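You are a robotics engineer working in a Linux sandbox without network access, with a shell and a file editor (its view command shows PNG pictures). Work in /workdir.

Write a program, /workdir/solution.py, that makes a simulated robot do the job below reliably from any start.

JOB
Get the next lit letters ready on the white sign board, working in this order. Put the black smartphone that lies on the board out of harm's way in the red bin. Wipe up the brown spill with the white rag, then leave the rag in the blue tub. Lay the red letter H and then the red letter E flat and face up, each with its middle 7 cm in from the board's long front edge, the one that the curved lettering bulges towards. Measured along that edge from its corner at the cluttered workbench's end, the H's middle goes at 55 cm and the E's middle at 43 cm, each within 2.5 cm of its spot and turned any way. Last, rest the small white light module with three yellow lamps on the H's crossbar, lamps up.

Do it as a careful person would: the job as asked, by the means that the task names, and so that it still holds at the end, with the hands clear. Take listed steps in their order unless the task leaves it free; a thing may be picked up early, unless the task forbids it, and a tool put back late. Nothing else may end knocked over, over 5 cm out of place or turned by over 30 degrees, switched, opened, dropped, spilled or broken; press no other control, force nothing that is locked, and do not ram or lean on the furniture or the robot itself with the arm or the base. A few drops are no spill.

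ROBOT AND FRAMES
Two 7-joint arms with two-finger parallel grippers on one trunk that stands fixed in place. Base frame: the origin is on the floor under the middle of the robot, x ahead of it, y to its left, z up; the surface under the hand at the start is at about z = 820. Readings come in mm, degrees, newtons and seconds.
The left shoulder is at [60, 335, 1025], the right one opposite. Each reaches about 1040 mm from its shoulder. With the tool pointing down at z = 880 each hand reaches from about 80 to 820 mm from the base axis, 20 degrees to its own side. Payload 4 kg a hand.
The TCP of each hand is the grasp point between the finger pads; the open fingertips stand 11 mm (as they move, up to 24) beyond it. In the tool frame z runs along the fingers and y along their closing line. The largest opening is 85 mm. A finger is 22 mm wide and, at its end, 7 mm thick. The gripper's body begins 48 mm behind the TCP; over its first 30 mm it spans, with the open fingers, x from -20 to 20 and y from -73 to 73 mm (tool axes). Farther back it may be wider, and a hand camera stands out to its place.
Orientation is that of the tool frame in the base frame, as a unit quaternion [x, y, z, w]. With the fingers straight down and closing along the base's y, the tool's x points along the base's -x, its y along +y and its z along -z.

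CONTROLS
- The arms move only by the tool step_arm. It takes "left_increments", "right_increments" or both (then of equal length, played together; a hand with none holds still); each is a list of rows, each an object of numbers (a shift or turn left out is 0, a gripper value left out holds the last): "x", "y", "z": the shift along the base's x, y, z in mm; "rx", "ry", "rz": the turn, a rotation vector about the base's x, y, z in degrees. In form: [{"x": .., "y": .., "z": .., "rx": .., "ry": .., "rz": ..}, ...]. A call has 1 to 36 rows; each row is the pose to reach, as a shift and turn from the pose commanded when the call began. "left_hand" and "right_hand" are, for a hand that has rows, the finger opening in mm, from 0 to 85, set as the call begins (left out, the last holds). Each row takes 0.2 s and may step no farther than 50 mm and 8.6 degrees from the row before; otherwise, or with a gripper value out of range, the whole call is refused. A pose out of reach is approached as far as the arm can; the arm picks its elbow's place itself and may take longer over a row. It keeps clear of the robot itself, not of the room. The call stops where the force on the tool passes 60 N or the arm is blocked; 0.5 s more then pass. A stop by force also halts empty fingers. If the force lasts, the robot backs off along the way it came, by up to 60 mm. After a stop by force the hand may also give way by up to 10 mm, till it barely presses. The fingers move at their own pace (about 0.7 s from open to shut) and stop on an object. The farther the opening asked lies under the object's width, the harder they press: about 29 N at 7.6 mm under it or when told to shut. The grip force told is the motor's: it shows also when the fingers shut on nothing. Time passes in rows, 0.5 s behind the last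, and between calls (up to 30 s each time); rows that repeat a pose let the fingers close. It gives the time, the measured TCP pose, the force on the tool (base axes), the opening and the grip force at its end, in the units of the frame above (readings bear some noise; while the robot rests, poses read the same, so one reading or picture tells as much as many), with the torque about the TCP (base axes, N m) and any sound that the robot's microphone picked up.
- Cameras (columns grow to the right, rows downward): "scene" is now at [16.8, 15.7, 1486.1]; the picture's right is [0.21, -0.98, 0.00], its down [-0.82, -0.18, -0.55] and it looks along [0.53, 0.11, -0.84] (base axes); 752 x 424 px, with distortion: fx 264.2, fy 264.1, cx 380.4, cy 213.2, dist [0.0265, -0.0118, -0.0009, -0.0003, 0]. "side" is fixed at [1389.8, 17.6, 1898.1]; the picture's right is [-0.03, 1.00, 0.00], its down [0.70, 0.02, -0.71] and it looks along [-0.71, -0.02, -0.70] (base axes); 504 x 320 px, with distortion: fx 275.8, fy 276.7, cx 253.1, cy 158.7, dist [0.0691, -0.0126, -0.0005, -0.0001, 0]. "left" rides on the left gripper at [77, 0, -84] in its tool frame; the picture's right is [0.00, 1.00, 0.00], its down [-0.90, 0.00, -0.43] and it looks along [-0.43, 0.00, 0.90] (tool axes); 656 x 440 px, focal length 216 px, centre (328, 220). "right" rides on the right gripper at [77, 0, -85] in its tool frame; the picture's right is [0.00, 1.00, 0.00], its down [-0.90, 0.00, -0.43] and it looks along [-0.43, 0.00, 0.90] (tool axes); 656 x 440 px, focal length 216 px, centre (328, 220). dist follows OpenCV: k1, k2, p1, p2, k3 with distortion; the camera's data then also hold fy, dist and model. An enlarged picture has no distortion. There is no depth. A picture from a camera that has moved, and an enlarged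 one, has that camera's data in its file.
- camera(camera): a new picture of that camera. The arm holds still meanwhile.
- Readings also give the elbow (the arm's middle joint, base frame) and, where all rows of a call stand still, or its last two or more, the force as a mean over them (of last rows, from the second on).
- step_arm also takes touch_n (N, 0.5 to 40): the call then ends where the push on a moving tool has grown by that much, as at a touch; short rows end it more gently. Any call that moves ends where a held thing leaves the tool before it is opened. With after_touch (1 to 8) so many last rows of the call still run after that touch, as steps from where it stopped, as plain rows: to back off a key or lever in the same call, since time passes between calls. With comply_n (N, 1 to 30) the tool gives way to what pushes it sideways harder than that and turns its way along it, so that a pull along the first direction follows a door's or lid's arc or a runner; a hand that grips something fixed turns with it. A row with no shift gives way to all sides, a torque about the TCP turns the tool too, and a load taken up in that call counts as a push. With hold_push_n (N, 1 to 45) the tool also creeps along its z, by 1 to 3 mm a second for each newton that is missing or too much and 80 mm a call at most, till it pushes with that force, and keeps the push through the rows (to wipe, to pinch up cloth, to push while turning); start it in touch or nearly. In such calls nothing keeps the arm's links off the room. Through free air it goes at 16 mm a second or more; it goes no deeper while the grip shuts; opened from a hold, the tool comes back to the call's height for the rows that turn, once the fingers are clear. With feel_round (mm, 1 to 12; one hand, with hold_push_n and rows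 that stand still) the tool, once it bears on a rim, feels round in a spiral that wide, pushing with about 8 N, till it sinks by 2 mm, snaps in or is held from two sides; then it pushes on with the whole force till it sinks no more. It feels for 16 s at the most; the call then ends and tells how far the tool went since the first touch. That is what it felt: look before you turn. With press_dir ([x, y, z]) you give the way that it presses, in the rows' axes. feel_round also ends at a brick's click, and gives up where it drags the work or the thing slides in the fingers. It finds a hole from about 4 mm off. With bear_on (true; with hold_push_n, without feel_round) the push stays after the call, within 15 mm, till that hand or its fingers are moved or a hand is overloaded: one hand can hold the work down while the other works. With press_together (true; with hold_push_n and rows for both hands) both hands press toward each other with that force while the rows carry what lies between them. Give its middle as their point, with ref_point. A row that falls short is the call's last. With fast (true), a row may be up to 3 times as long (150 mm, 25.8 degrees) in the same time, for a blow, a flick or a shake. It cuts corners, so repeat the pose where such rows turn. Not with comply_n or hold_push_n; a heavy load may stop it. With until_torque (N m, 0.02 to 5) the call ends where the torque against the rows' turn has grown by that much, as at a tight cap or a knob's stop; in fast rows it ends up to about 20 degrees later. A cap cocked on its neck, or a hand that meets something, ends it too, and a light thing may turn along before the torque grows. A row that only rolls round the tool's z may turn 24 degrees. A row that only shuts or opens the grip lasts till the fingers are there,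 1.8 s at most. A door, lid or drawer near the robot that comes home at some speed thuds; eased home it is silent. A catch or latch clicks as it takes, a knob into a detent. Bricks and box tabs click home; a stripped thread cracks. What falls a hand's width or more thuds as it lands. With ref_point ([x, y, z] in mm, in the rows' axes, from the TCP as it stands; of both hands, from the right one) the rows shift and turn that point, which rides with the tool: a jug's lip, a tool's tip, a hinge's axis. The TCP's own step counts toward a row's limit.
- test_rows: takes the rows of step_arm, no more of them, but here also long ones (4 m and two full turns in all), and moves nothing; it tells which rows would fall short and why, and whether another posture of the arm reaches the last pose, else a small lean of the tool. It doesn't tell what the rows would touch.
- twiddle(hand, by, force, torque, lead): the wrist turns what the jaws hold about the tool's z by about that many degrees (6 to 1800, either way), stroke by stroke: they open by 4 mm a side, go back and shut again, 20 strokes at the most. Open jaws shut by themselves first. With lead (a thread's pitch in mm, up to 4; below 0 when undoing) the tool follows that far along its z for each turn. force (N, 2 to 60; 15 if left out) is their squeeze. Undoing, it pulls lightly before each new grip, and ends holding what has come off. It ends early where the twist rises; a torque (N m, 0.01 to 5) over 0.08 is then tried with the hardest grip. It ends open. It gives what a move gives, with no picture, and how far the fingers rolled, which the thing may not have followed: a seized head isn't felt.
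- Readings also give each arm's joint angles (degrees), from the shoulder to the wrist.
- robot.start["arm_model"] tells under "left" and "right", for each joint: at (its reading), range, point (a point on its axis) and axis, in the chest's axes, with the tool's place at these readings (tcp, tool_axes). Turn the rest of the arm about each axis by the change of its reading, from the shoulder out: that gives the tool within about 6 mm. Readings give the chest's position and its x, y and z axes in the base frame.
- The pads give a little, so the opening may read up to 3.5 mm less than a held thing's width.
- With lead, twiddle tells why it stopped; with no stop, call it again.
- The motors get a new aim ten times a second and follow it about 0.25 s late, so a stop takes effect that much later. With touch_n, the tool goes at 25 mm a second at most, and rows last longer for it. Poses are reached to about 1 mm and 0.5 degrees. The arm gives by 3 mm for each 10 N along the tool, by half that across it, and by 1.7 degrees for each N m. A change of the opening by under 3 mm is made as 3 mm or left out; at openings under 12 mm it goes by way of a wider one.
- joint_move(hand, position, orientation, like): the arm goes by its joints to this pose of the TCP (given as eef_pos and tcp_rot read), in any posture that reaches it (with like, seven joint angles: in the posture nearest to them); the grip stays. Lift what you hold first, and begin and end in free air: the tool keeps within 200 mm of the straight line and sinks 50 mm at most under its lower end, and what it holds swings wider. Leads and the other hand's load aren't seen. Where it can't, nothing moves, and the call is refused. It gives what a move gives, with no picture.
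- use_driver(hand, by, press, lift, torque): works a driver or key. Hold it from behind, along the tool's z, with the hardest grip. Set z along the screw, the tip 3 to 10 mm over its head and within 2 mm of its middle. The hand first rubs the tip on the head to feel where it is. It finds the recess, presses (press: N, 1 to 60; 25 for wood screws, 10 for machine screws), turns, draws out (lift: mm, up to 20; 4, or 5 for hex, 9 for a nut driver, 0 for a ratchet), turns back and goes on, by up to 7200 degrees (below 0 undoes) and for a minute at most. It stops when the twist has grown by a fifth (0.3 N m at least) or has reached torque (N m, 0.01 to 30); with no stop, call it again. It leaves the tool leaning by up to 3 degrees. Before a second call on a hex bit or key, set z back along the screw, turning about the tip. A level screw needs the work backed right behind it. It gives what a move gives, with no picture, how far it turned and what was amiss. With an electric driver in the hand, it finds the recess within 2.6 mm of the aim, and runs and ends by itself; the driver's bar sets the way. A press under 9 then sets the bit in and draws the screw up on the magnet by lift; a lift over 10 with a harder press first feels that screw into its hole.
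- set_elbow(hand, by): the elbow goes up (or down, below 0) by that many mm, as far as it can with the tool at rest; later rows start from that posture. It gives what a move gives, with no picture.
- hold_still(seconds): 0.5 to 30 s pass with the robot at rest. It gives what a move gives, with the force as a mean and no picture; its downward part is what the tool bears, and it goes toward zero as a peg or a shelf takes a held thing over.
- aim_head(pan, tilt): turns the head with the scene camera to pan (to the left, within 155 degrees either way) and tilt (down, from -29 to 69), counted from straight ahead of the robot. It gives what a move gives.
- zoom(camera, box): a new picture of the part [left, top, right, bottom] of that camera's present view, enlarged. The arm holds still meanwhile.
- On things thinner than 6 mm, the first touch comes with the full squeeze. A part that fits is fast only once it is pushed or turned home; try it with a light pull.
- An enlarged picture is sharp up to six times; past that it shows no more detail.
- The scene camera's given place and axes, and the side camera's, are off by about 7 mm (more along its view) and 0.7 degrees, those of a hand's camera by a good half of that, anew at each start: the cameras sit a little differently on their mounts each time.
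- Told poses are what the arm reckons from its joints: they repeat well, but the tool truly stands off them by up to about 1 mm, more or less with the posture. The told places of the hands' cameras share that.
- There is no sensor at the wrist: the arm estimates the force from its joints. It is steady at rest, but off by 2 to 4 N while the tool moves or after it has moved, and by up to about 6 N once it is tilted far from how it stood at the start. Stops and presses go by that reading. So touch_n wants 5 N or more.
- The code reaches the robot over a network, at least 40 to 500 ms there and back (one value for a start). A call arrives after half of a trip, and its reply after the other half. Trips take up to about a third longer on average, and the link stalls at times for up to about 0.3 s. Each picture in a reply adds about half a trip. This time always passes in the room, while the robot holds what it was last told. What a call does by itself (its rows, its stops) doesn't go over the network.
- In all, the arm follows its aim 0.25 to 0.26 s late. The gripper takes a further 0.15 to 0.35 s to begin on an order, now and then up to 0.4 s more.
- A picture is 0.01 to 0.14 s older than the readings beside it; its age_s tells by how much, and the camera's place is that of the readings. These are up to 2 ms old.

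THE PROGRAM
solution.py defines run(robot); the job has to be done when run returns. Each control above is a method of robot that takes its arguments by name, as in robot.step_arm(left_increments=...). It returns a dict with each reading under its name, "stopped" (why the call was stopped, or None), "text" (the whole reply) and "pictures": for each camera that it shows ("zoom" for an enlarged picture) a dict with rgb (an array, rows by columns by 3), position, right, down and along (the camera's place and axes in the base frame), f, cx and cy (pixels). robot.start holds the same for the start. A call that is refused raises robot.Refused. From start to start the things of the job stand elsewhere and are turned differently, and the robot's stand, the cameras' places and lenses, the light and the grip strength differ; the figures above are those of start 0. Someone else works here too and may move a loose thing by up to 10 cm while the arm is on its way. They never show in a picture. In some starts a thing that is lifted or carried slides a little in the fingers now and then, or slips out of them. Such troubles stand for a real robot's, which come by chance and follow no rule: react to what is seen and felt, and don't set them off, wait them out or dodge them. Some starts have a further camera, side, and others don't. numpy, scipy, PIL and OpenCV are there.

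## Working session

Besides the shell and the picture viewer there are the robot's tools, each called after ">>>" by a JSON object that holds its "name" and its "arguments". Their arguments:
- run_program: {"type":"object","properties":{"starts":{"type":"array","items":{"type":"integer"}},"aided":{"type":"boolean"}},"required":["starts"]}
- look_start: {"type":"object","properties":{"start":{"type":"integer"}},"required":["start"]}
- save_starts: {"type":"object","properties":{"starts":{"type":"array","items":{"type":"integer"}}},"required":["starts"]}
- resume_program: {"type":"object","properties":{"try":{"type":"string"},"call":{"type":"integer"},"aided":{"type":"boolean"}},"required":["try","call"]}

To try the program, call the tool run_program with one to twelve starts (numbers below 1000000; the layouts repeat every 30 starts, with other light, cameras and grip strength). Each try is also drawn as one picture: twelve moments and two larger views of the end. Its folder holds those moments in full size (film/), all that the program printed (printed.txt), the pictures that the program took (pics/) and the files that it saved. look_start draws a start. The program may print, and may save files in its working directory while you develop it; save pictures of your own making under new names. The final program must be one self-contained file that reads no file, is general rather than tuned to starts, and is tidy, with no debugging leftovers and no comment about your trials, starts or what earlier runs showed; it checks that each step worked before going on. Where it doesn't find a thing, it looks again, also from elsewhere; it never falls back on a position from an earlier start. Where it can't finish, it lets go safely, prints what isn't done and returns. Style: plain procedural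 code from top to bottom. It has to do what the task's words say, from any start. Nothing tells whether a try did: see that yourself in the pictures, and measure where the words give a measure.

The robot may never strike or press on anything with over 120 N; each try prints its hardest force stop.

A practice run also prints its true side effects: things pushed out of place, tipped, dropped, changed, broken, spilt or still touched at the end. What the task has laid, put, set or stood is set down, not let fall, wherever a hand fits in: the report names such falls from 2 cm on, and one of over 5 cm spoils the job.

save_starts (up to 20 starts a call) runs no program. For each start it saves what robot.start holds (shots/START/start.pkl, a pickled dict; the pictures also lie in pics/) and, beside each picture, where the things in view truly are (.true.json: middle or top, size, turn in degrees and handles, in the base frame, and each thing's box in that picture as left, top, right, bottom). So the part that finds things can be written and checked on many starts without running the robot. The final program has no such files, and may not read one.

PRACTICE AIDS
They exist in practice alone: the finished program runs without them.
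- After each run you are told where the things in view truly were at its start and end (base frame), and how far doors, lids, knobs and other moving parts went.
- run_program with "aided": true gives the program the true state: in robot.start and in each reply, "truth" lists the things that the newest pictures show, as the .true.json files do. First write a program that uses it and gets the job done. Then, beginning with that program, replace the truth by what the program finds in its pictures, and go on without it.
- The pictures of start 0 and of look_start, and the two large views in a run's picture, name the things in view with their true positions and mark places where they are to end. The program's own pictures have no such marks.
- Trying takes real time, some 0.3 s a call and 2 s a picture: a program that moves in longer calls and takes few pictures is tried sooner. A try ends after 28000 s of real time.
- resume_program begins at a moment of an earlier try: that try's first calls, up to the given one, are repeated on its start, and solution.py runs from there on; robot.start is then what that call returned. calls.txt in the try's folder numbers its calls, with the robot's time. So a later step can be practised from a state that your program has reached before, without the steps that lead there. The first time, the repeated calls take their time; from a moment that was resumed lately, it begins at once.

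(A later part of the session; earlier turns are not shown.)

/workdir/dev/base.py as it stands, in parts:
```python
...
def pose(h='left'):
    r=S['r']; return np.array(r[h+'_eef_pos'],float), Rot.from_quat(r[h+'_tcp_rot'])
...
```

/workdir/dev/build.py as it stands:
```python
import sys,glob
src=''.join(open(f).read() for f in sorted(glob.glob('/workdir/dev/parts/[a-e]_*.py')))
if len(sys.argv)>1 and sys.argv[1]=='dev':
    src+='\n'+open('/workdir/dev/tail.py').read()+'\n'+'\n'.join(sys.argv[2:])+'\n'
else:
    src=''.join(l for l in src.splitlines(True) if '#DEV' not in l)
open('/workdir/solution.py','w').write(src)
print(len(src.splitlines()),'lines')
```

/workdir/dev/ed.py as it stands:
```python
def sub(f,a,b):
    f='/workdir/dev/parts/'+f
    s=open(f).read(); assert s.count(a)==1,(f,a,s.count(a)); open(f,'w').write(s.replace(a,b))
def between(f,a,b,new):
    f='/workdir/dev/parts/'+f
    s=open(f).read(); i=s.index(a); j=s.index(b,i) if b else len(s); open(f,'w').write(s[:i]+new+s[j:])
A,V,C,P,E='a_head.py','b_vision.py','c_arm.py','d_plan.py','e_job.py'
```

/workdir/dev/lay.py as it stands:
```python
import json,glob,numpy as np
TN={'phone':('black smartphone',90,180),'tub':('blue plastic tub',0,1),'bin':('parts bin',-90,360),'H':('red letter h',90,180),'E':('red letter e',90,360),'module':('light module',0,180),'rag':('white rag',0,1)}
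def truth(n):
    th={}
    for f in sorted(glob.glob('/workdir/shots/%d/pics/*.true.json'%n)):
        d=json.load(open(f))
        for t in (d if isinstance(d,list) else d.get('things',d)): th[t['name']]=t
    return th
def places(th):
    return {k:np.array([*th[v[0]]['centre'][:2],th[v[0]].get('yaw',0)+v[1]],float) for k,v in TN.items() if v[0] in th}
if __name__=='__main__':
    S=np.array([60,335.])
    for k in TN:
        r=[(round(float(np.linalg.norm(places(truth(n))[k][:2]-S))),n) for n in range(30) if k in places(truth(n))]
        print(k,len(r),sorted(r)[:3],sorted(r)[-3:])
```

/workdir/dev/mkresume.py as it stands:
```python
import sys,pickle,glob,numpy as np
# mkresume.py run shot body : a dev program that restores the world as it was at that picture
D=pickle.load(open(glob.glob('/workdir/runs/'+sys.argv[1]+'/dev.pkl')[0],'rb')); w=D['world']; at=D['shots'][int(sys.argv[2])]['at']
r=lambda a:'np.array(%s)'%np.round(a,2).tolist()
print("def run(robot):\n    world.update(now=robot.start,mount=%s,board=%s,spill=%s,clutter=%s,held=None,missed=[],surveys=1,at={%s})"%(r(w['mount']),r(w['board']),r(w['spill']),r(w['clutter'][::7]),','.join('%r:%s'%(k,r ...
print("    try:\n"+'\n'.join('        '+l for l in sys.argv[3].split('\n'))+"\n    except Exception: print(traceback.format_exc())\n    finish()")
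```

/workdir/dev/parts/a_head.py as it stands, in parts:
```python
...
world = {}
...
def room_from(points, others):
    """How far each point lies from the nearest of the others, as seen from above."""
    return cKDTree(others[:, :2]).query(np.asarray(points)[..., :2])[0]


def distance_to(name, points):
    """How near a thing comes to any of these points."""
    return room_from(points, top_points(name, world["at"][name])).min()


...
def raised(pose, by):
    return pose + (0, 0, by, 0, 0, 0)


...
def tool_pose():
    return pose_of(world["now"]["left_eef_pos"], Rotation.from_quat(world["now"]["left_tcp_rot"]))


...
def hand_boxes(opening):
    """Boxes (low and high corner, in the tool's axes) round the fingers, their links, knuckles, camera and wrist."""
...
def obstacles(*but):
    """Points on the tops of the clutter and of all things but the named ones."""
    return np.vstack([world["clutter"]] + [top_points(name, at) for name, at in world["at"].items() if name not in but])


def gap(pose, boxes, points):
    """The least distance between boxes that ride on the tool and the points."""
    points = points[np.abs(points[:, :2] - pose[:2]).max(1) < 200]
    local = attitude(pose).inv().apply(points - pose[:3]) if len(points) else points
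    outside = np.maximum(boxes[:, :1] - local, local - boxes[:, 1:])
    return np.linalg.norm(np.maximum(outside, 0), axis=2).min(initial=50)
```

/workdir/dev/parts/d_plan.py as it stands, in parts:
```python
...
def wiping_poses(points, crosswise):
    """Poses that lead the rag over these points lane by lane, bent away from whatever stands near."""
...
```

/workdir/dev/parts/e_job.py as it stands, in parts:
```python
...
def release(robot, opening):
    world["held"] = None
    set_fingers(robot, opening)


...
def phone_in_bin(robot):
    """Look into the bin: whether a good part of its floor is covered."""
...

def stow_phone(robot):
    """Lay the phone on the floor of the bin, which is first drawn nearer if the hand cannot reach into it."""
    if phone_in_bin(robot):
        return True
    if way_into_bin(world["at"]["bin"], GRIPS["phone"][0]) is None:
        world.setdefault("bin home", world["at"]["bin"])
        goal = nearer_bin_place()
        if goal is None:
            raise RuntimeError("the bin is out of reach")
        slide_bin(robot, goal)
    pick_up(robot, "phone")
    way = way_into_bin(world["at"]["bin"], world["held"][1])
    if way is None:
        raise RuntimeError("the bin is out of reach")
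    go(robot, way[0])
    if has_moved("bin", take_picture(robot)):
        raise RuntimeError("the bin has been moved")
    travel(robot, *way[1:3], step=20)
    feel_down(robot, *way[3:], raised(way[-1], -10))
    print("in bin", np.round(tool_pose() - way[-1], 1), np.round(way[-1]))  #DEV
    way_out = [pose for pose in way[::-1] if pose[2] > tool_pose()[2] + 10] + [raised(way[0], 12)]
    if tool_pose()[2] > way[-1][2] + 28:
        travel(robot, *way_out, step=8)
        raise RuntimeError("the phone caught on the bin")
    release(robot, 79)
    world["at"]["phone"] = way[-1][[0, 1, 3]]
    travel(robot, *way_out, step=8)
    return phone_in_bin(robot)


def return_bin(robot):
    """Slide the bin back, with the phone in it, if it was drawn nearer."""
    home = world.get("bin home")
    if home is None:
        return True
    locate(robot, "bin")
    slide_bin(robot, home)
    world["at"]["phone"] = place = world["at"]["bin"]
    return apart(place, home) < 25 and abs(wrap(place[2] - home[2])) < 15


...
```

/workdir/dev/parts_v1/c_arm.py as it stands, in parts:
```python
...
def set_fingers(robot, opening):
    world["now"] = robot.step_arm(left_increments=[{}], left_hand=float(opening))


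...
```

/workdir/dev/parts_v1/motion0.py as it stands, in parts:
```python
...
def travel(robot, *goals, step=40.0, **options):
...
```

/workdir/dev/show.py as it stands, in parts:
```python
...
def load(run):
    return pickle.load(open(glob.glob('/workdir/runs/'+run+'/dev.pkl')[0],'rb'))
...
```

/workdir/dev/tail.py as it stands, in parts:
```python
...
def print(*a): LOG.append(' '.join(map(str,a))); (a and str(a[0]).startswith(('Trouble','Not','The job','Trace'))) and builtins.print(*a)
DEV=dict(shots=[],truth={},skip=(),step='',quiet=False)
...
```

```bash
cd /workdir/dev; cat > tw.py <<'EOF'
import sys,time,pickle,glob
from lay import *
exec(''.join(open(f).read() for f in sorted(glob.glob('/workdir/dev/parts/[a-e]_*.py'))))
M=pickle.load(open('maps.pkl','rb')); M={n%30:v for n,v in M.items()}
print(sorted(M)); print(list(truth(0)))
for n in range(30):
    th=truth(n); c=np.array(th['sign board']['top'][:2])
    sp=M[n]['spill'] if n in M else None
    if sp is None: continue
    world.update(at=places(th),held=None,missed=[],board=np.array([*(c+(-410,-610)),90]),clutter=np.array([[2000,2000,830.]]),spill=sp)
    t=time.time()
    d={k:int(distance_to(k,sp)) for k in world['at']}
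    for k in ('phone','H','E','module'):
        if k=='phone' or d[k]<65: world['at'].pop(k)
    ps=wiping_poses(sp,0)
    g=min(gap(p,hand_boxes(7),obstacles('rag')) for p in ps)
    print(n,np.round(sp.mean(0)-c),len(sp)*4,d,len(ps),'gap %.0f'%g,np.round(ps[0][3:]),'cover %.0f'%room_from(sp,np.array(ps)).max(),'%.1fs'%(time.time()-t))
EOF
python3 tw.py; python3 - <<'EOF'
import sys; sys.path.insert(0,'/workdir/dev')
from lay import *
for n in (0,1,2,3):
    th=truth(n); c=np.array(th['sign board']['top'][:2])
    print(n,{k:(np.round(np.array(v.get('centre',v.get('top')))[:2]-c).tolist(),v.get('size')) for k,v in th.items() if any(w in k for w in('liner','strip','pouch','reel','spill'))})
EOF
```

```text
[0, 2, 4, 7, 10, 12, 15, 16, 17, 20, 22, 29]
['black smartphone', 'parts bin', 'white rag', 'blue plastic tub', 'red letter h', 'sign board', 'red letter e', 'light module', 'curled blue liner scrap', 'blue backing liner', 'self-adhesive light strip']
0 [-117.  169.] 2572 {'phone': 64, 'tub': 197, 'bin': 227, 'H': 115, 'E': 137, 'module': 129, 'rag': 138} 40 gap 50 [18. -0.  0.] cover 11 0.2s
2 [-118.  172.] 2632 {'phone': 71, 'tub': 168, 'bin': 83, 'H': 143, 'E': 148, 'module': 85, 'rag': 140} 34 gap 9 [ 7. -0.  0.] cover 12 0.3s
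4 [-120.  167.] 2496 {'phone': 126, 'tub': 194, 'bin': 70, 'H': 297, 'E': 156, 'module': 259, 'rag': 139} 35 gap 8 [-96.  -0.   0.] cover 17 0.2s
7 [-118.  167.] 2508 {'phone': 44, 'tub': 185, 'bin': 282, 'H': 260, 'E': 174, 'module': 40, 'rag': 139} 34 gap 50 [ 5. -0.  0.] cover 11 0.2s
10 [-120.  168.] 2780 {'phone': 103, 'tub': 123, 'bin': 329, 'H': 234, 'E': 143, 'module': 221, 'rag': 137} 39 gap 42 [18. -0.  0.] cover 11 0.2s
12 [-119.  170.] 2812 {'phone': 125, 'tub': 180, 'bin': 87, 'H': 221, 'E': 199, 'module': 85, 'rag': 138} 40 gap 8 [ 9. -0.  0.] cover 11 0.3s
15 [-120.  170.] 2824 {'phone': 89, 'tub': 219, 'bin': 341, 'H': 163, 'E': 156, 'module': 264, 'rag': 138} 40 gap 50 [-2. -0.  0.] cover 11 0.2s
16 [-120.  168.] 2472 {'phone': 43, 'tub': 187, 'bin': 222, 'H': 184, 'E': 142, 'module': 53, 'rag': 140} 34 gap 50 [ 5. -0.  0.] cover 11 0.2s
17 [-117.  164.] 2452 {'phone': 77, 'tub': 195, 'bin': 350, 'H': 101, 'E': 165, 'module': 114, 'rag': 136} 34 gap 50 [-3. -0.  0.] cover 11 0.2s
20 [-119.  168.] 2852 {'phone': 75, 'tub': 147, 'bin': 145, 'H': 202, 'E': 156, 'module': 44, 'rag': 136} 40 gap 27 [20. -0.  0.] cover 11 0.3s
22 [-121.  170.] 2840 {'phone': 85, 'tub': 174, 'bin': 345, 'H': 223, 'E': 168, 'module': 57, 'rag': 138} 40 gap 50 [16. -0.  0.] cover 11 0.2s
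29 [-120.  171.] 2848 {'phone': 64, 'tub': 198, 'bin': 241, 'H': 137, 'E': 171, 'module': 226, 'rag': 140} 41 gap 50 [24. -0.  0.] cover 11 0.2s
0 {'curled blue liner scrap': ([-235.0, -319.0], None), 'blue backing liner': ([-105.0, -290.0], None), 'self-adhesive light strip': ([-106.0, -290.0], None)}
1 {'curled blue liner scrap': ([-235.0, -319.0], None), 'blue backing liner': ([-105.0, -290.0], None), 'self-adhesive light strip': ([-106.0, -290.0], None)}
2 {'curled blue liner scrap': ([-235.0, -319.0], None), 'self-adhesive light strip': ([-106.0, -290.0], None), 'blue backing liner': ([-105.0, -290.0], None)}
3 {'curled blue liner scrap': ([-235.0, -319.0], None), 'blue backing liner': ([-105.0, -290.0], None), 'self-adhesive light strip': ([-106.0, -290.0], None)}
```

```bash
cd /workdir/dev; python3 build.py dev "DEV['skip']=('wipe','rag')"; python3 -m pyflakes ../solution.py 2>&1 | head
```

```text
1220 lines
python3.13: No module named pyflakes
```

>>> {"name": "run_program", "arguments": {"starts": [370,375,367,368], "aided": true}}

```text
start 370: the program ran to its end; ended at 276 s after 145 calls; force stops 0; side effects: none; picture: runs/020_start370/film.png
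truly, at the start (base frame, mm): black smartphone middle [660.0, 557.0, 825.0], turned 120.0 degrees; parts bin middle [877.0, 750.0, 882.0], turned -20.0 degrees; white rag middle [505.0, 248.0, 827.0], its own corners [[437.0, 243.0, 822.0], [458.0, 218.0, 821.0], [540.0, 191.0, 821.0], [508.0, 189.0, 827.0]], 52% lying open; blue plastic tub middle [644.0, 319.0, 843.0], turned 95.0 degrees; red letter h middle [276.0, 733.0, 825.0], turned -90.0 degrees; sign board top [590.0, 300.0, 820.0], turned -90.0 degrees; red letter e middle [250.0, 525.0, 825.0], turned -90.0 degrees; light module middle [201.0, 454.0, 822.0], turned -45.0 degrees; curled blue liner scrap middle [355.0, -19.0, 834.0], its own corners [[388.0, -92.0, 837.0], [385.0, 11.0, 829.0], [389.0, 13.0, 827.0], [388.0, -87.0, 837.0]], 66% lying open; blue backing liner middle [485.0, 10.0, 829.0], its own corners [[412.0, 21.0, 826.0], [830.0, 146.0, 823.0], [830.0, 146.0, 829.0], [411.0, 17.0, 822.0]], 99% lying open; self-adhesive light strip middle [484.0, 10.0, 829.0], its own corners [[452.0, 5.0, 821.0], [831.0, 145.0, 823.0], [831.0, 145.0, 829.0], [451.0, 0.0, 821.0]], 98% lying open
truly, at the end (base frame, mm): black smartphone middle [873.0, 729.0, 829.0], turned 158.0 degrees; parts bin middle [879.0, 747.0, 883.0], turned -21.0 degrees; white rag middle [505.0, 248.0, 827.0], its own corners [[437.0, 243.0, 822.0], [458.0, 218.0, 821.0], [540.0, 191.0, 821.0], [508.0, 189.0, 827.0]], 52% lying open; blue plastic tub middle [644.0, 319.0, 843.0], turned 95.0 degrees; red letter h middle [249.0, 237.0, 826.0], turned -120.0 degrees; sign board top [590.0, 300.0, 820.0], turned -90.0 degrees; red letter e middle [249.0, 118.0, 825.0], turned -140.0 degrees; light module middle [250.0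, 235.0, 833.0], turned -120.0 degrees; curled blue liner scrap middle [355.0, -19.0, 834.0], its own corners [[388.0, -92.0, 837.0], [385.0, 11.0, 829.0], [389.0, 13.0, 827.0], [388.0, -87.0, 837.0]], 66% lying open; self-adhesive light strip middle [484.0, 10.0, 829.0], its own corners [[452.0, 5.0, 821.0], [831.0, 145.0, 823.0], [831.0, 145.0, 829.0], [451.0, 0.0, 821.0]], 98% lying open; blue backing liner middle [485.0, 10.0, 829.0], its own corners [[412.0, 21.0, 826.0], [830.0, 146.0, 823.0], [830.0, 146.0, 829.0], [411.0, 17.0, 822.0]], 99% lying open
truly, parts that move: black smartphone side button slides from 0 (shut) to 1 (open) mm: -0 at the start, -0 to -0 on the way, -0 at the end
Trouble: the arm fell short (stopped in row 1 (left hand): the held thing left the tool; the commanded pose is now the measured one).
The job is done.

start 375: the program ran to its end; ended at 241 s after 118 calls; force stops 0; side effects: none; picture: runs/020_start375/film.png
truly, at the start (base frame, mm): black smartphone middle [717.0, 274.0, 825.0], turned -120.0 degrees; parts bin middle [937.0, 580.0, 882.0], turned 111.0 degrees; white rag middle [555.0, 98.0, 827.0], its own corners [[487.0, 93.0, 822.0], [508.0, 68.0, 821.0], [590.0, 41.0, 821.0], [558.0, 39.0, 827.0]], 52% lying open; blue plastic tub middle [732.0, 74.0, 843.0], turned -173.0 degrees; red letter h middle [347.0, 514.0, 825.0], turned -90.0 degrees; sign board top [640.0, 150.0, 820.0], turned -90.0 degrees; red letter e middle [288.0, 257.0, 825.0], turned -90.0 degrees; light module middle [241.0, 177.0, 822.0], turned -116.0 degrees; blue backing liner middle [535.0, -140.0, 829.0], its own corners [[462.0, -129.0, 826.0], [880.0, -4.0, 823.0], [880.0, -4.0, 829.0], [461.0,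 -133.0, 822.0]], 99% lying open; self-adhesive light strip middle [534.0, -140.0, 829.0], its own corners [[502.0, -145.0, 821.0], [881.0, -5.0, 823.0], [881.0, -5.0, 829.0], [501.0, -149.0, 821.0]], 98% lying open; curled blue liner scrap middle [405.0, -169.0, 834.0], its own corners [[438.0, -242.0, 837.0], [435.0, -139.0, 829.0], [439.0, -137.0, 827.0], [438.0, -237.0, 837.0]], 66% lying open
truly, at the end (base frame, mm): black smartphone middle [943.0, 582.0, 829.0], turned -70.0 degrees; parts bin middle [937.0, 580.0, 883.0], turned 111.0 degrees; white rag middle [555.0, 98.0, 827.0], its own corners [[487.0, 93.0, 822.0], [508.0, 68.0, 821.0], [590.0, 41.0, 821.0], [558.0, 39.0, 827.0]], 52% lying open; blue plastic tub middle [732.0, 74.0, 843.0], turned -173.0 degrees; red letter h middle [298.0, 89.0, 825.0], turned -140.0 degrees; sign board top [640.0, 150.0, 820.0], turned -90.0 degrees; red letter e middle [299.0, -30.0, 825.0], turned -130.0 degrees; light module middle [296.0, 90.0, 832.0], turned 40.0 degrees; curled blue liner scrap middle [405.0, -169.0, 834.0], its own corners [[438.0, -242.0, 837.0], [435.0, -139.0, 829.0], [439.0, -137.0, 827.0], [438.0, -237.0, 837.0]], 66% lying open; self-adhesive light strip middle [534.0, -140.0, 829.0], its own corners [[502.0, -145.0, 821.0], [881.0, -5.0, 823.0], [881.0, -5.0, 829.0], [501.0, -149.0, 821.0]], 98% lying open; blue backing liner middle [535.0, -140.0, 829.0], its own corners [[462.0, -129.0, 826.0], [880.0, -4.0, 823.0], [880.0, -4.0, 829.0], [461.0, -133.0, 822.0]], 99% lying open
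truly, parts that move: black smartphone side button slides from 0 (shut) to 1 (open) mm: -0 at the start, -0 to -0 on the way, -0 at the end
The job is done.

start 367: the program ran to its end; ended at 419 s after 169 calls; force stops 0; side effects: parts bin was pushed out of place; parts bin is still touched; picture: runs/020_start367/film.png
truly, at the start (base frame, mm): black smartphone middle [623.0, 336.0, 825.0], turned -114.0 degrees; parts bin middle [639.0, 766.0, 884.0], turned 150.0 degrees; white rag middle [505.0, 148.0, 827.0], its own corners [[437.0, 143.0, 822.0], [458.0, 118.0, 821.0], [540.0, 91.0, 821.0], [508.0, 89.0, 827.0]], 52% lying open; blue plastic tub middle [678.0, 163.0, 843.0], turned 100.0 degrees; red letter h middle [241.0, 632.0, 825.0], turned -90.0 degrees; sign board top [590.0, 200.0, 820.0], turned -90.0 degrees; red letter e middle [224.0, 427.0, 825.0], turned -90.0 degrees; light module middle [412.0, 304.0, 822.0], turned 73.0 degrees; curled blue liner scrap middle [355.0, -119.0, 834.0], its own corners [[388.0, -192.0, 837.0], [385.0, -89.0, 829.0], [389.0, -87.0, 827.0], [388.0, -187.0, 837.0]], 66% lying open; self-adhesive light strip middle [484.0, -90.0, 829.0], its own corners [[452.0, -95.0, 821.0], [831.0, 45.0, 823.0], [831.0, 45.0, 829.0], [451.0, -100.0, 821.0]], 98% lying open; blue backing liner middle [485.0, -90.0, 829.0], its own corners [[412.0, -79.0, 826.0], [830.0, 46.0, 823.0], [830.0, 46.0, 829.0], [411.0, -83.0, 822.0]], 99% lying open
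truly, at the end (base frame, mm): black smartphone middle [347.0, 1.0, 1140.0], turned -160.0 degrees; parts bin middle [347.0, -2.0, 1204.0], turned 20.0 degrees; white rag middle [505.0, 148.0, 827.0], its own corners [[437.0, 143.0, 822.0], [458.0, 118.0, 821.0], [540.0, 91.0, 821.0], [508.0, 89.0, 827.0]], 52% lying open; blue plastic tub middle [678.0, 163.0, 843.0], turned 100.0 degrees; red letter h middle [241.0, 632.0, 825.0], turned -90.0 degrees; sign board top [590.0, 200.0, 820.0], turned -90.0 degrees; red letter e middle [224.0, 427.0, 825.0], turned -90.0 degrees; light module middle [412.0, 304.0, 822.0], turned 73.0 degrees; black smartphone side button middle [319.0, -32.0, 1153.0], slid to -0.0 (shut 0.0, open 1.0); curled blue liner scrap middle [355.0, -119.0, 834.0], its own corners [[388.0, -192.0, 837.0], [385.0, -89.0, 829.0], [389.0, -87.0, 827.0], [388.0, -187.0, 837.0]], 66% lying open; self-adhesive light strip middle [484.0, -90.0, 829.0], its own corners [[452.0, -95.0, 821.0], [831.0, 45.0, 823.0], [831.0, 45.0, 829.0], [451.0, -100.0, 821.0]], 98% lying open; blue backing liner middle [485.0, -90.0, 829.0], its own corners [[412.0, -79.0, 826.0], [830.0, 46.0, 823.0], [830.0, 46.0, 829.0], [411.0, -83.0, 822.0]], 99% lying open
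truly, parts that move: black smartphone side button slides from 0 (shut) to 1 (open) mm: -0 at the start, -0 to -0 on the way, -0 at the end
Trouble: the bin is nowhere to be seen.
Trouble: the bin is nowhere to be seen.
Trouble: the bin is nowhere to be seen.
Trouble: the bin is nowhere to be seen.
Trouble: the bin is nowhere to be seen.
Trouble: the bin is nowhere to be seen.
Not done: put the phone in the bin; slide the bin back; wipe up the spill; leave the rag in the tub; lay the H; lay the E; rest the module on the H.

start 368: the program ran to its end; ended at 166 s after 98 calls; force stops 0; side effects: none; picture: runs/020_start368/film.png
truly, at the start (base frame, mm): black smartphone middle [649.0, 462.0, 825.0], turned -88.0 degrees; parts bin middle [682.0, 745.0, 882.0], turned 154.0 degrees; white rag middle [505.0, 248.0, 827.0], its own corners [[437.0, 243.0, 822.0], [458.0, 218.0, 821.0], [540.0, 191.0, 821.0], [508.0, 189.0, 827.0]], 52% lying open; blue plastic tub middle [674.0, 309.0, 843.0], turned 39.0 degrees; red letter h middle [278.0, 708.0, 825.0], turned -90.0 degrees; sign board top [590.0, 300.0, 820.0], turned -90.0 degrees; red letter e middle [259.0, 431.0, 826.0], turned -90.0 degrees; light module middle [423.0, 359.0, 822.0], turned 61.0 degrees; curled blue liner scrap middle [355.0, -19.0, 834.0], its own corners [[388.0, -92.0, 837.0], [385.0, 11.0, 829.0], [389.0, 13.0, 827.0], [388.0, -87.0, 837.0]], 66% lying open; self-adhesive light strip middle [484.0, 10.0, 829.0], its own corners [[452.0, 5.0, 821.0], [831.0, 145.0, 823.0], [831.0, 145.0, 829.0], [451.0, 0.0, 821.0]], 98% lying open; blue backing liner middle [485.0, 10.0, 829.0], its own corners [[412.0, 21.0, 826.0], [830.0, 146.0, 823.0], [830.0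, 146.0, 829.0], [411.0, 17.0, 822.0]], 99% lying open
truly, at the end (base frame, mm): black smartphone middle [690.0, 744.0, 829.0], turned -25.0 degrees; parts bin middle [685.0, 742.0, 883.0], turned 155.0 degrees; white rag middle [505.0, 248.0, 827.0], its own corners [[437.0, 243.0, 822.0], [458.0, 218.0, 821.0], [540.0, 191.0, 821.0], [508.0, 189.0, 827.0]], 52% lying open; blue plastic tub middle [674.0, 309.0, 843.0], turned 39.0 degrees; red letter h middle [249.0, 237.0, 826.0], turned -119.0 degrees; sign board top [590.0, 300.0, 820.0], turned -90.0 degrees; red letter e middle [250.0, 118.0, 825.0], turned -139.0 degrees; light module middle [250.0, 237.0, 833.0], turned 61.0 degrees; curled blue liner scrap middle [355.0, -19.0, 834.0], its own corners [[388.0, -92.0, 837.0], [385.0, 11.0, 829.0], [389.0, 13.0, 827.0], [388.0, -87.0, 837.0]], 66% lying open; self-adhesive light strip middle [484.0, 10.0, 829.0], its own corners [[452.0, 5.0, 821.0], [831.0, 145.0, 823.0], [831.0, 145.0, 829.0], [451.0, 0.0, 821.0]], 98% lying open; blue backing liner middle [485.0, 10.0, 829.0], its own corners [[412.0, 21.0, 826.0], [830.0, 146.0, 823.0], [830.0, 146.0, 829.0], [411.0, 17.0, 822.0]], 99% lying open
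truly, parts that move: black smartphone side button slides from 0 (shut) to 1 (open) mm: -0 at the start, -0 to -0 on the way, -0 at the end
The job is done.
```

```bash
cd /workdir; head -30 runs/020_start367/log.txt; sed -n 1,40p runs/020_start367/calls.txt | cut -c1-220; ls runs/020_start367/film
```

```text
== get the arms ready t=0
== find the things t=14
calibrated True [-3.5 -0.5 10.4  0.1 -0.3 -0.1] [ 177.50120355 -412.82252742   89.99534416]
  #6 phone [623 335 335]  [0.91, 0.31, 0.11] err -0.4 -1.5 -0.5
  #6 tub [677 162   0]  [0.94, 0.14] err -0.9 -0.9 0.0
  #6 bin [641 768 420]  [0.97, 0.97, 0.97] err 1.9 1.5 0.3
  #6 H [241 631   0]  [0.89, 0.41, 0.38] err -0.0 -1.0 -0.3
  #6 E [222 428   1]  [0.89, 0.51, 0.51] err -1.8 0.8 1.2
  #6 module [412 303  73]  [0.67, 0.22, 0.2] err 0.2 -1.4 0.1
  #6 rag [503 148   0]  [0.76, 0.09, 0.08] err -1.9 -0.4 0.0
== put the phone in the bin t=39
  #7 bin [639 766 420] moved 2 [0.99, 0.99, 0.99] err 0.4 -0.5 0.5
  floor covered 0.0
  #8 phone [624 334 336] moved 2 [0.92, 0.92, 0.92] err 1.3 -1.9 -0.2
  moved? phone [ 1.2 -0.6  0. ] 0.85 0.86
phone (-3, 0, 0, 0, 74, 85, 0, 0) level 0.9
  moved? phone [ 1.  -0.2 -0.3] 0.8 0.81
  opening 73.9
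  moved? bin [-1.2 -0.6 -0.2] 0.96 0.96
in bin [ 1.  -0.8  2.8  0.2  0.3  0.4] [638. 763. 839.  60.   0.  -0.]
  #12 bin UNSEEN  [] 
  #13 bin UNSEEN  [0.19, 0.14, 0.08] 
  #14 bin UNSEEN  [0.4, 0.39] 
  #21 bin UNSEEN  [0.28, 0.0, 0.0] 
Trouble: the bin is nowhere to be seen.
  #22 bin UNSEEN  [] 
  #23 bin UNSEEN  [0.25, 0.2, 0.2] 
  #24 bin UNSEEN  [0.37, 0.36, 0.0] 
  #31 bin UNSEEN  [0.13, 0.13, 0.0] 
Trouble: the bin is nowhere to be seen.
1 6.6 s step_arm
2 13.9 s joint_move
3 15.0 s step_arm
4 15.4 s camera
5 18.0 s step_arm
6 18.5 s camera
7 22.2 s step_arm
8 22.7 s camera
9 25.5 s step_arm
10 26.0 s camera
11 29.2 s step_arm
12 29.6 s camera
13 33.9 s step_arm
14 34.3 s camera
15 38.9 s step_arm
16 39.3 s camera
17 55.2 s step_arm
18 55.6 s camera
19 62.1 s step_arm
20 62.5 s camera
21 64.5 s step_arm
22 65.0 s camera
23 66.3 s step_arm
24 69.3 s step_arm
25 70.4 s step_arm
26 70.9 s camera
27 73.3 s step_arm
28 78.5 s step_arm
29 78.9 s camera
30 81.0 s step_arm
31 86.3 s step_arm
32 87.8 s step_arm
33 93.4 s step_arm
34 96.0 s step_arm
35 96.4 s camera
36 100.3 s step_arm
37 100.8 s camera
38 107.5 s step_arm
39 107.9 s camera
40 113.8 s step_arm
00_0s.png
01_22s.png
02_55s.png
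03_78s.png
04_100s.png
05_128s.png
06_160s.png
07_204s.png
08_241s.png
09_297s.png
10_373s.png
11_419s.png
```

View /workdir/runs/020_start367/film.png

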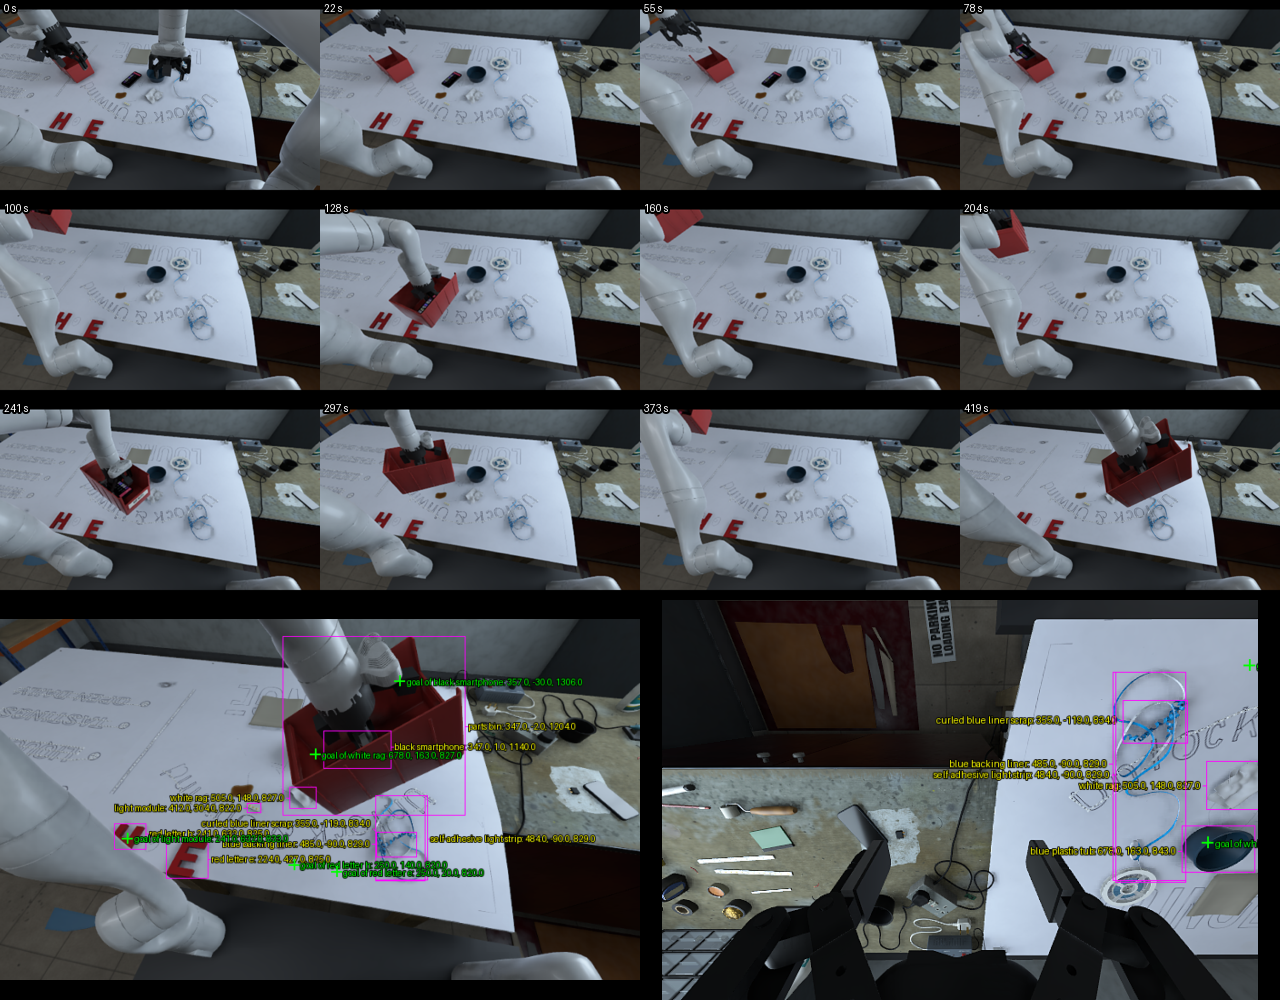

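```bash
cd /workdir; grep -h -A1 "^bin\|in bin" runs/020_start3{70,75,68}/log.txt; cd dev; python3 build.py dev "$(python3 mkresume.py 020*367 11 'show=lambda w:builtins.print(w,np.round(tool_pose(),1),world["now"]["left_opening"],world["now"]["left_grasp_force"],world["now"]["left_contact_force"],world["now"]["left_torque"],[(t["centre"],t["yaw"]) for t in robot.camera(camera="scene").get("truth") or [] if t["name"] in ("parts bin","black smartphone")])
show("start")
for o in (77,80,85):
    set_fingers(robot,o); world["now"]=robot.hold_still(seconds=1); show(o)
for o in (79,76):
    set_fingers(robot,o); world["now"]=robot.hold_still(seconds=1); show(o)
travel(robot,raised(tool_pose(),12),step=4); show("up")
set_fingers(robot,50); show(50)
travel(robot,raised(tool_pose(),150),step=10); show("up")')"
```

```text
bin Grip(x=70, y=-72, z=103, yaw=180, width=4, opening=30, drawback=1.75, pitch=30) [781. 696. 949. 429.  30.   0.] [653. 760. 249.]
  opening 3.0
--
in bin [ 0.4  0.5  0.  -0.  -0.  -0.1] [652. 729. 840.  62.   6.   0.]
  #21 bin [659 738 242] moved 4 [0.86, 0.86, 0.86] err 0.8 -1.9 0.2
--
bin Grip(x=70, y=-72, z=103, yaw=180, width=4, opening=30, drawback=1.75, pitch=30) [557. 699. 949. 422.  30.   0.] [878. 747. 249.]
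  opening 3.0
--
bin Grip(x=-70, y=72, z=103, yaw=0, width=4, opening=30, drawback=1.75, pitch=30) [835. 619. 949. 381.  30.   0.] [779. 537. 381.]
  opening 3.2
--
in bin [-1.2 -0.5  1.1 -0.3 -0.3  0.3] [779. 538. 839.  21.   5.  -1.]
  #13 bin [775 539  21] moved 2 [0.86, 0.85, 0.85] err -1.8 1.5 0.2
--
bin Grip(x=-70, y=72, z=103, yaw=0, width=4, opening=30, drawback=1.75, pitch=30) [673. 577. 949. 381.  30.   0.] [938. 582. 381.]
  opening 3.2
--
in bin [-0.5 -0.2  8.2 -0.1  0.2 -0.2] [688. 743. 840.  65.   5.  -3.]
  #12 bin [687 740 425] moved 4 [0.86, 0.86, 0.86] err 2.3 -1.8 -0.3
1233 lines
```

>>> {"name": "resume_program", "arguments": {"try": "020_start367", "call": 31, "aided": true}}

```text
start 367: the program ran to its end; ended at 122 s after 22 calls; force stops 0; side effects: none; picture: runs/021_start367/film.png
truly, at the start (base frame, mm): black smartphone middle [623.0, 336.0, 825.0], turned -114.0 degrees; parts bin middle [639.0, 766.0, 884.0], turned 150.0 degrees; white rag middle [505.0, 148.0, 827.0], its own corners [[437.0, 143.0, 822.0], [458.0, 118.0, 821.0], [540.0, 91.0, 821.0], [508.0, 89.0, 827.0]], 52% lying open; blue plastic tub middle [678.0, 163.0, 843.0], turned 100.0 degrees; red letter h middle [241.0, 632.0, 825.0], turned -90.0 degrees; sign board top [590.0, 200.0, 820.0], turned -90.0 degrees; red letter e middle [224.0, 427.0, 825.0], turned -90.0 degrees; light module middle [412.0, 304.0, 822.0], turned 73.0 degrees; curled blue liner scrap middle [355.0, -119.0, 834.0], its own corners [[388.0, -192.0, 837.0], [385.0, -89.0, 829.0], [389.0, -87.0, 827.0], [388.0, -187.0, 837.0]], 66% lying open; self-adhesive light strip middle [484.0, -90.0, 829.0], its own corners [[452.0, -95.0, 821.0], [831.0,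 45.0, 823.0], [831.0, 45.0, 829.0], [451.0, -100.0, 821.0]], 98% lying open; blue backing liner middle [485.0, -90.0, 829.0], its own corners [[412.0, -79.0, 826.0], [830.0, 46.0, 823.0], [830.0, 46.0, 829.0], [411.0, -83.0, 822.0]], 99% lying open
truly, at the end (base frame, mm): black smartphone middle [641.0, 764.0, 830.0], turned -29.0 degrees; parts bin middle [641.0, 766.0, 884.0], turned 151.0 degrees; white rag middle [505.0, 148.0, 827.0], its own corners [[437.0, 143.0, 822.0], [458.0, 118.0, 821.0], [540.0, 91.0, 821.0], [508.0, 89.0, 827.0]], 52% lying open; blue plastic tub middle [678.0, 163.0, 843.0], turned 100.0 degrees; red letter h middle [241.0, 632.0, 825.0], turned -90.0 degrees; sign board top [590.0, 200.0, 820.0], turned -90.0 degrees; red letter e middle [224.0, 427.0, 825.0], turned -90.0 degrees; light module middle [412.0, 304.0, 822.0], turned 73.0 degrees
start [6.394e+02 7.623e+02 8.419e+02 6.070e+01 8.000e-01 2.000e-01] 73.9 39.5 [0.8, -1.5, -1.0] [0.26, 0.24, -0.03] [([640.0, 764.0, 830.0], -29.0), ([639.0, 766.0, 884.0], 150.0)]
77 [ 6.381e+02  7.635e+02  8.419e+02  6.070e+01  5.000e-01 -1.000e-01] 77.1 0.1 [1.1, -0.3, -0.7] [0.16, 0.2, 0.0] [([638.0, 765.0, 830.0], -29.0), ([639.0, 766.0, 884.0], 150.0)]
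80 [ 6.383e+02  7.629e+02  8.419e+02  6.070e+01  6.000e-01 -2.000e-01] 77.1 0.1 [0.6, -1.6, -0.8] [0.17, 0.19, 0.02] [([639.0, 765.0, 830.0], -29.0), ([639.0, 766.0, 884.0], 150.0)]
85 [ 6.383e+02  7.629e+02  8.419e+02  6.070e+01  6.000e-01 -2.000e-01] 77.1 0.1 [1.6, -0.9, -0.6] [0.22, 0.25, 0.02] [([639.0, 765.0, 830.0], -29.0), ([639.0, 766.0, 884.0], 150.0)]
79 [ 6.383e+02  7.629e+02  8.419e+02  6.070e+01  6.000e-01 -2.000e-01] 77.1 0.0 [1.2, -0.8, -0.8] [0.2, 0.21, 0.02] [([639.0, 765.0, 830.0], -29.0), ([639.0, 766.0, 884.0], 150.0)]
76 [ 6.381e+02  7.631e+02  8.421e+02  6.070e+01  5.000e-01 -1.000e-01] 76.8 0.0 [2.2, -0.8, -0.8] [0.2, 0.26, -0.01] [([638.0, 765.0, 830.0], -29.0), ([639.0, 766.0, 884.0], 150.0)]
up [ 6.376e+02  7.633e+02  8.541e+02  6.080e+01  8.000e-01 -5.000e-01] 76.8 0.1 [1.4, -0.1, -1.5] [0.21, 0.13, -0.09] [([638.0, 765.0, 830.0], -29.0), ([639.0, 766.0, 884.0], 151.0)]
50 [ 6.373e+02  7.644e+02  8.573e+02  6.080e+01  9.000e-01 -4.000e-01] 50.0 0.6 [1.1, 0.7, 2.2] [0.45, 0.14, -0.05] [([641.0, 764.0, 830.0], -29.0), ([641.0, 766.0, 884.0], 151.0)]
up [ 637.9  763.4 1004.    60.9    8.6   -3.9] 50.0 0.0 [1.2, -1.3, -1.1] [0.34, -0.04, -0.09] [([641.0, 764.0, 830.0], -29.0), ([641.0, 766.0, 884.0], 151.0)]
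```

```bash
cd /workdir; sed -n '11,200p' runs/020_start370/log.txt | cut -c1-150
```

```text
calibrated True [ 0.4  5.1  3.2  0.2 -0.4  0.4] [ 177.42623622 -311.90582027   89.88470794]
  #13 phone [660 555 210] moved 0 [0.95, 0.95, 0.95] err -0.0 -2.2 -0.3
  #13 tub [643 317   0] moved 0 [0.97] err -0.8 -1.9 0.0
  #13 bin [877 747 249] moved 0 [0.95, 0.95, 0.95] err -0.2 -3.3 -1.2
  #13 H [277 731   0] moved 0 [0.88, 0.34, 0.34] err 0.9 -1.9 -0.3
  #13 E [250 523   1] moved 0 [0.92, 0.91, 0.51] err -0.1 -1.9 0.6
  #13 module [202 452 135]  [0.61, 0.4, 0.18] err 1.0 -2.1 0.0
  #13 rag [503 247   0] moved 1 [0.74] err -1.6 -1.0 0.0
== put the phone in the bin t=66
  #14 bin [878 747 249] moved 1 [0.97, 0.97] err 0.8 -3.1 -1.2
  floor covered 0.0
bin Grip(x=70, y=-72, z=103, yaw=180, width=4, opening=30, drawback=1.75, pitch=30) [781. 696. 949. 429.  30.   0.] [653. 760. 249.]
  opening 3.0
  #15 bin [658 742 602] moved 19 [0.98, 0.98, 0.98] err 0.4 -3.2 -0.7
  #16 phone [649 546 214] moved 14 [0.84, 0.05, 0.0] err 1.4 0.2 0.8
  #17 phone [650 546 214] moved 0 [0.86, 0.86, 0.07] err 1.5 0.1 0.8
  moved? phone [0.8 0.8 0. ] 0.79 0.79
phone (-3, 0, 0, 180, 74, 85, 0, 6) level -0.2
  moved? phone [0.8 1.6 0.5] 0.73 0.73
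  opening 74.1
  moved? bin [2.4 5.7 0.3] 0.96 0.96
in bin [ 0.4  0.5  0.  -0.  -0.  -0.1] [652. 729. 840.  62.   6.   0.]
  #21 bin [659 738 242] moved 4 [0.86, 0.86, 0.86] err 0.8 -1.9 0.2
  floor covered 0.34
== slide the bin back t=139
  #22 bin [659 738 242] moved 0 [0.86, 0.86, 0.86] err 1.0 -1.8 0.0
bin Grip(x=70, y=-72, z=103, yaw=180, width=4, opening=30, drawback=1.75, pitch=30) [557. 699. 949. 422.  30.   0.] [878. 747. 249.]
  opening 3.0
  #23 bin [879 744 608] moved 3 [0.86, 0.86, 0.86] err -0.0 -3.0 -0.7
== lay the H t=168
  #24 H [277 731   0] moved 1 [0.92, 0.35, 0.35] err 1.4 -2.2 0.0
  #25 H [277 731   0] moved 1 [0.78, 0.33, 0.31] err 0.7 -2.2 0.0
  moved? H [-0.3  0.5  0.3] 0.93 0.93
H (0, 0, 0, 0, 70, 85, 0, -2) level -0.1
  moved? H [0. 1. 0.] 0.93 0.94
  opening 69.9
H set down 1.2 [249. 238. 837. -30.  -2.   0.]
  #28 H [249 236 150] moved 2 [0.94, 0.36, 0.35] err 0.1 -0.6 0.0
== lay the E t=199
  #29 E [251 523   0] moved 1 [0.9, 0.46, 0.44] err 0.7 -1.9 0.0
  #30 E [250 524   0] moved 1 [0.84, 0.3, 0.22] err 0.4 -1.4 -0.3
  moved? E [-0.5  0.5  0.6] 0.94 0.94
E (0, 4.5, 0, 0, 56, 76, 0, 0) level 2.2
Trouble: the arm fell short (stopped in row 1 (left hand): the held thing left the tool; the commanded pose is now the measured one).
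  #32 E [251 523   0] moved 0 [0.9, 0.19, 0.0] err 0.7 -1.6 0.0
  #33 E [250 524   0] moved 1 [0.84, 0.32, 0.31] err 0.4 -1.1 -0.3
  moved? E [-0.5  0.   0.6] 0.94 0.94
E (0, 4.5, 0, 0, 56, 76, 0, 0) level -0.1
  moved? E [-0.5  0.   1.2] 0.92 0.93
  opening 55.9
E set down 0.2 [252. 121. 840. -50.  -0.  -0.]
  #36 E [249 117 310] moved 1 [0.94, 0.53, 0.29] err -0.4 -0.8 -0.3
== rest the module on the H t=241
  #37 H [249 236 150] moved 0 [0.94, 0.41, 0.41] err 0.1 -0.9 0.0
  #38 E [249 117 310] moved 0 [0.93, 0.53, 0.29] err -0.4 -0.6 -0.3
  #39 module [201 452 136] moved 1 [0.87, 0.29, 0.26] err 0.5 -1.8 0.6
  #39 H [248 236 150] moved 1 [0.82, 0.35, 0.0] err -1.0 -0.7 0.3
  #40 module [202 452 136] moved 0 [0.83, 0.28, 0.26] err 0.9 -1.6 0.6
  moved? module [0.2 0.  0. ] 0.82 0.82
module (0, 0, 0, 270, 44, 62, 4, -8) level -0.3
  moved? module [0.  0.2 0. ] 0.81 0.82
  opening 44.1
  moved? H [0.5 0.  0.3] 0.91 0.9
module set down 0.9 [251. 235. 853. -30.  -8.   0.]
  #44 E [249 117 310] moved 0 [0.94, 0.38, 0.33] err -0.2 -0.8 -0.3
  #45 module [250 234  61] moved 3 [0.86, 0.3, 0.29] err -0.3 -0.7 0.6
  #45 H [249 236 150] moved 1 [0.79, 0.44, 0.37] err 0.1 -0.7 0.0
The job is done.
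end t=276
```

```bash
cd /workdir/dev; python3 - <<'EOF'
from ed import *
between(E,'    way_out = [pose for pose in way[::-1]','def return_bin','''    way_out = [pose for pose in way[::-1] if pose[2] > tool_pose()[2] + 20] + [raised(way[0], 12)]
    if tool_pose()[2] > way[-1][2] + 18:
        travel(robot, *way_out, step=8)
        raise RuntimeError("the phone caught on the bin")
    release_in_bin(robot)
    world["at"]["phone"] = way[-1][[0, 1, 3]]
    travel(robot, *way_out, step=8)
    return phone_in_bin(robot)


''')
sub(E,'def stow_phone(robot):','''def release_in_bin(robot):
    """Let the phone go and narrow the hand above it: fully open, its knuckles would wedge between the bin's walls."""
    barely_open = world["now"]["left_opening"] + 3.2
    release(robot, barely_open)
    travel(robot, raised(tool_pose(), 13), step=3)
    for _ in range(3):
        set_fingers(robot, 66)
        print("  narrowed", world["now"]["left_opening"])  #DEV
        if world["now"]["left_opening"] < 69:
            return
        set_fingers(robot, barely_open + 1)
        travel(robot, raised(tool_pose(), 3))
    raise RuntimeError("the phone does not leave the fingers")


def stow_phone(robot):''')
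EOF
python3 build.py dev "DEV['skip']=('wipe','rag')"; sed -n '11,200p' ../runs/020_start368/log.txt | cut -c1-150 | grep -v "^  #"
```

```text
1235 lines
== put the phone in the bin t=32
  floor covered 0.0
  moved? phone [ 0.2  0.  -0.3] 0.89 0.89
phone (-3, 0, 0, 0, 74, 85, 0, 0) level 0.6
  moved? phone [0.2 0.  0.2] 0.79 0.79
  opening 73.9
  moved? bin [-0.9  0.  -0.2] 0.99 0.98
in bin [-0.5 -0.2  8.2 -0.1  0.2 -0.2] [688. 743. 840.  65.   5.  -3.]
  floor covered 0.34
== slide the bin back t=80
== lay the H t=80
  moved? H [0.5 0.5 0.6] 0.91 0.91
H (0, 0, 0, 0, 70, 85, 0, -2) level 0.2
  moved? H [0.3 0.5 0.6] 0.93 0.93
  opening 69.9
H set down 1.7 [250. 236. 837. -30.  -2.   0.]
== lay the E t=110
  moved? E [ 0.  -0.3  0.6] 0.93 0.93
E (0, 4.5, 0, 0, 56, 76, 0, 0) level -0.1
  moved? E [-0.3 -0.3  0.6] 0.93 0.94
  opening 56.1
E set down 0.4 [253. 119. 840. -50.  -0.  -0.]
== rest the module on the H t=133
  moved? module [ 0.  -0.5  0. ] 0.79 0.8
module (0, 0, 0, 0, 15, 36, 0, 0) level 0.1
  moved? module [0.  0.4 0. ] 0.76 0.77
  opening 14.7
  moved? H [-0.5 -0.8 -0.6] 0.88 0.91
module set down 0.9 [250. 236. 854.  61.  -0.   0.]
The job is done.
end t=166
```

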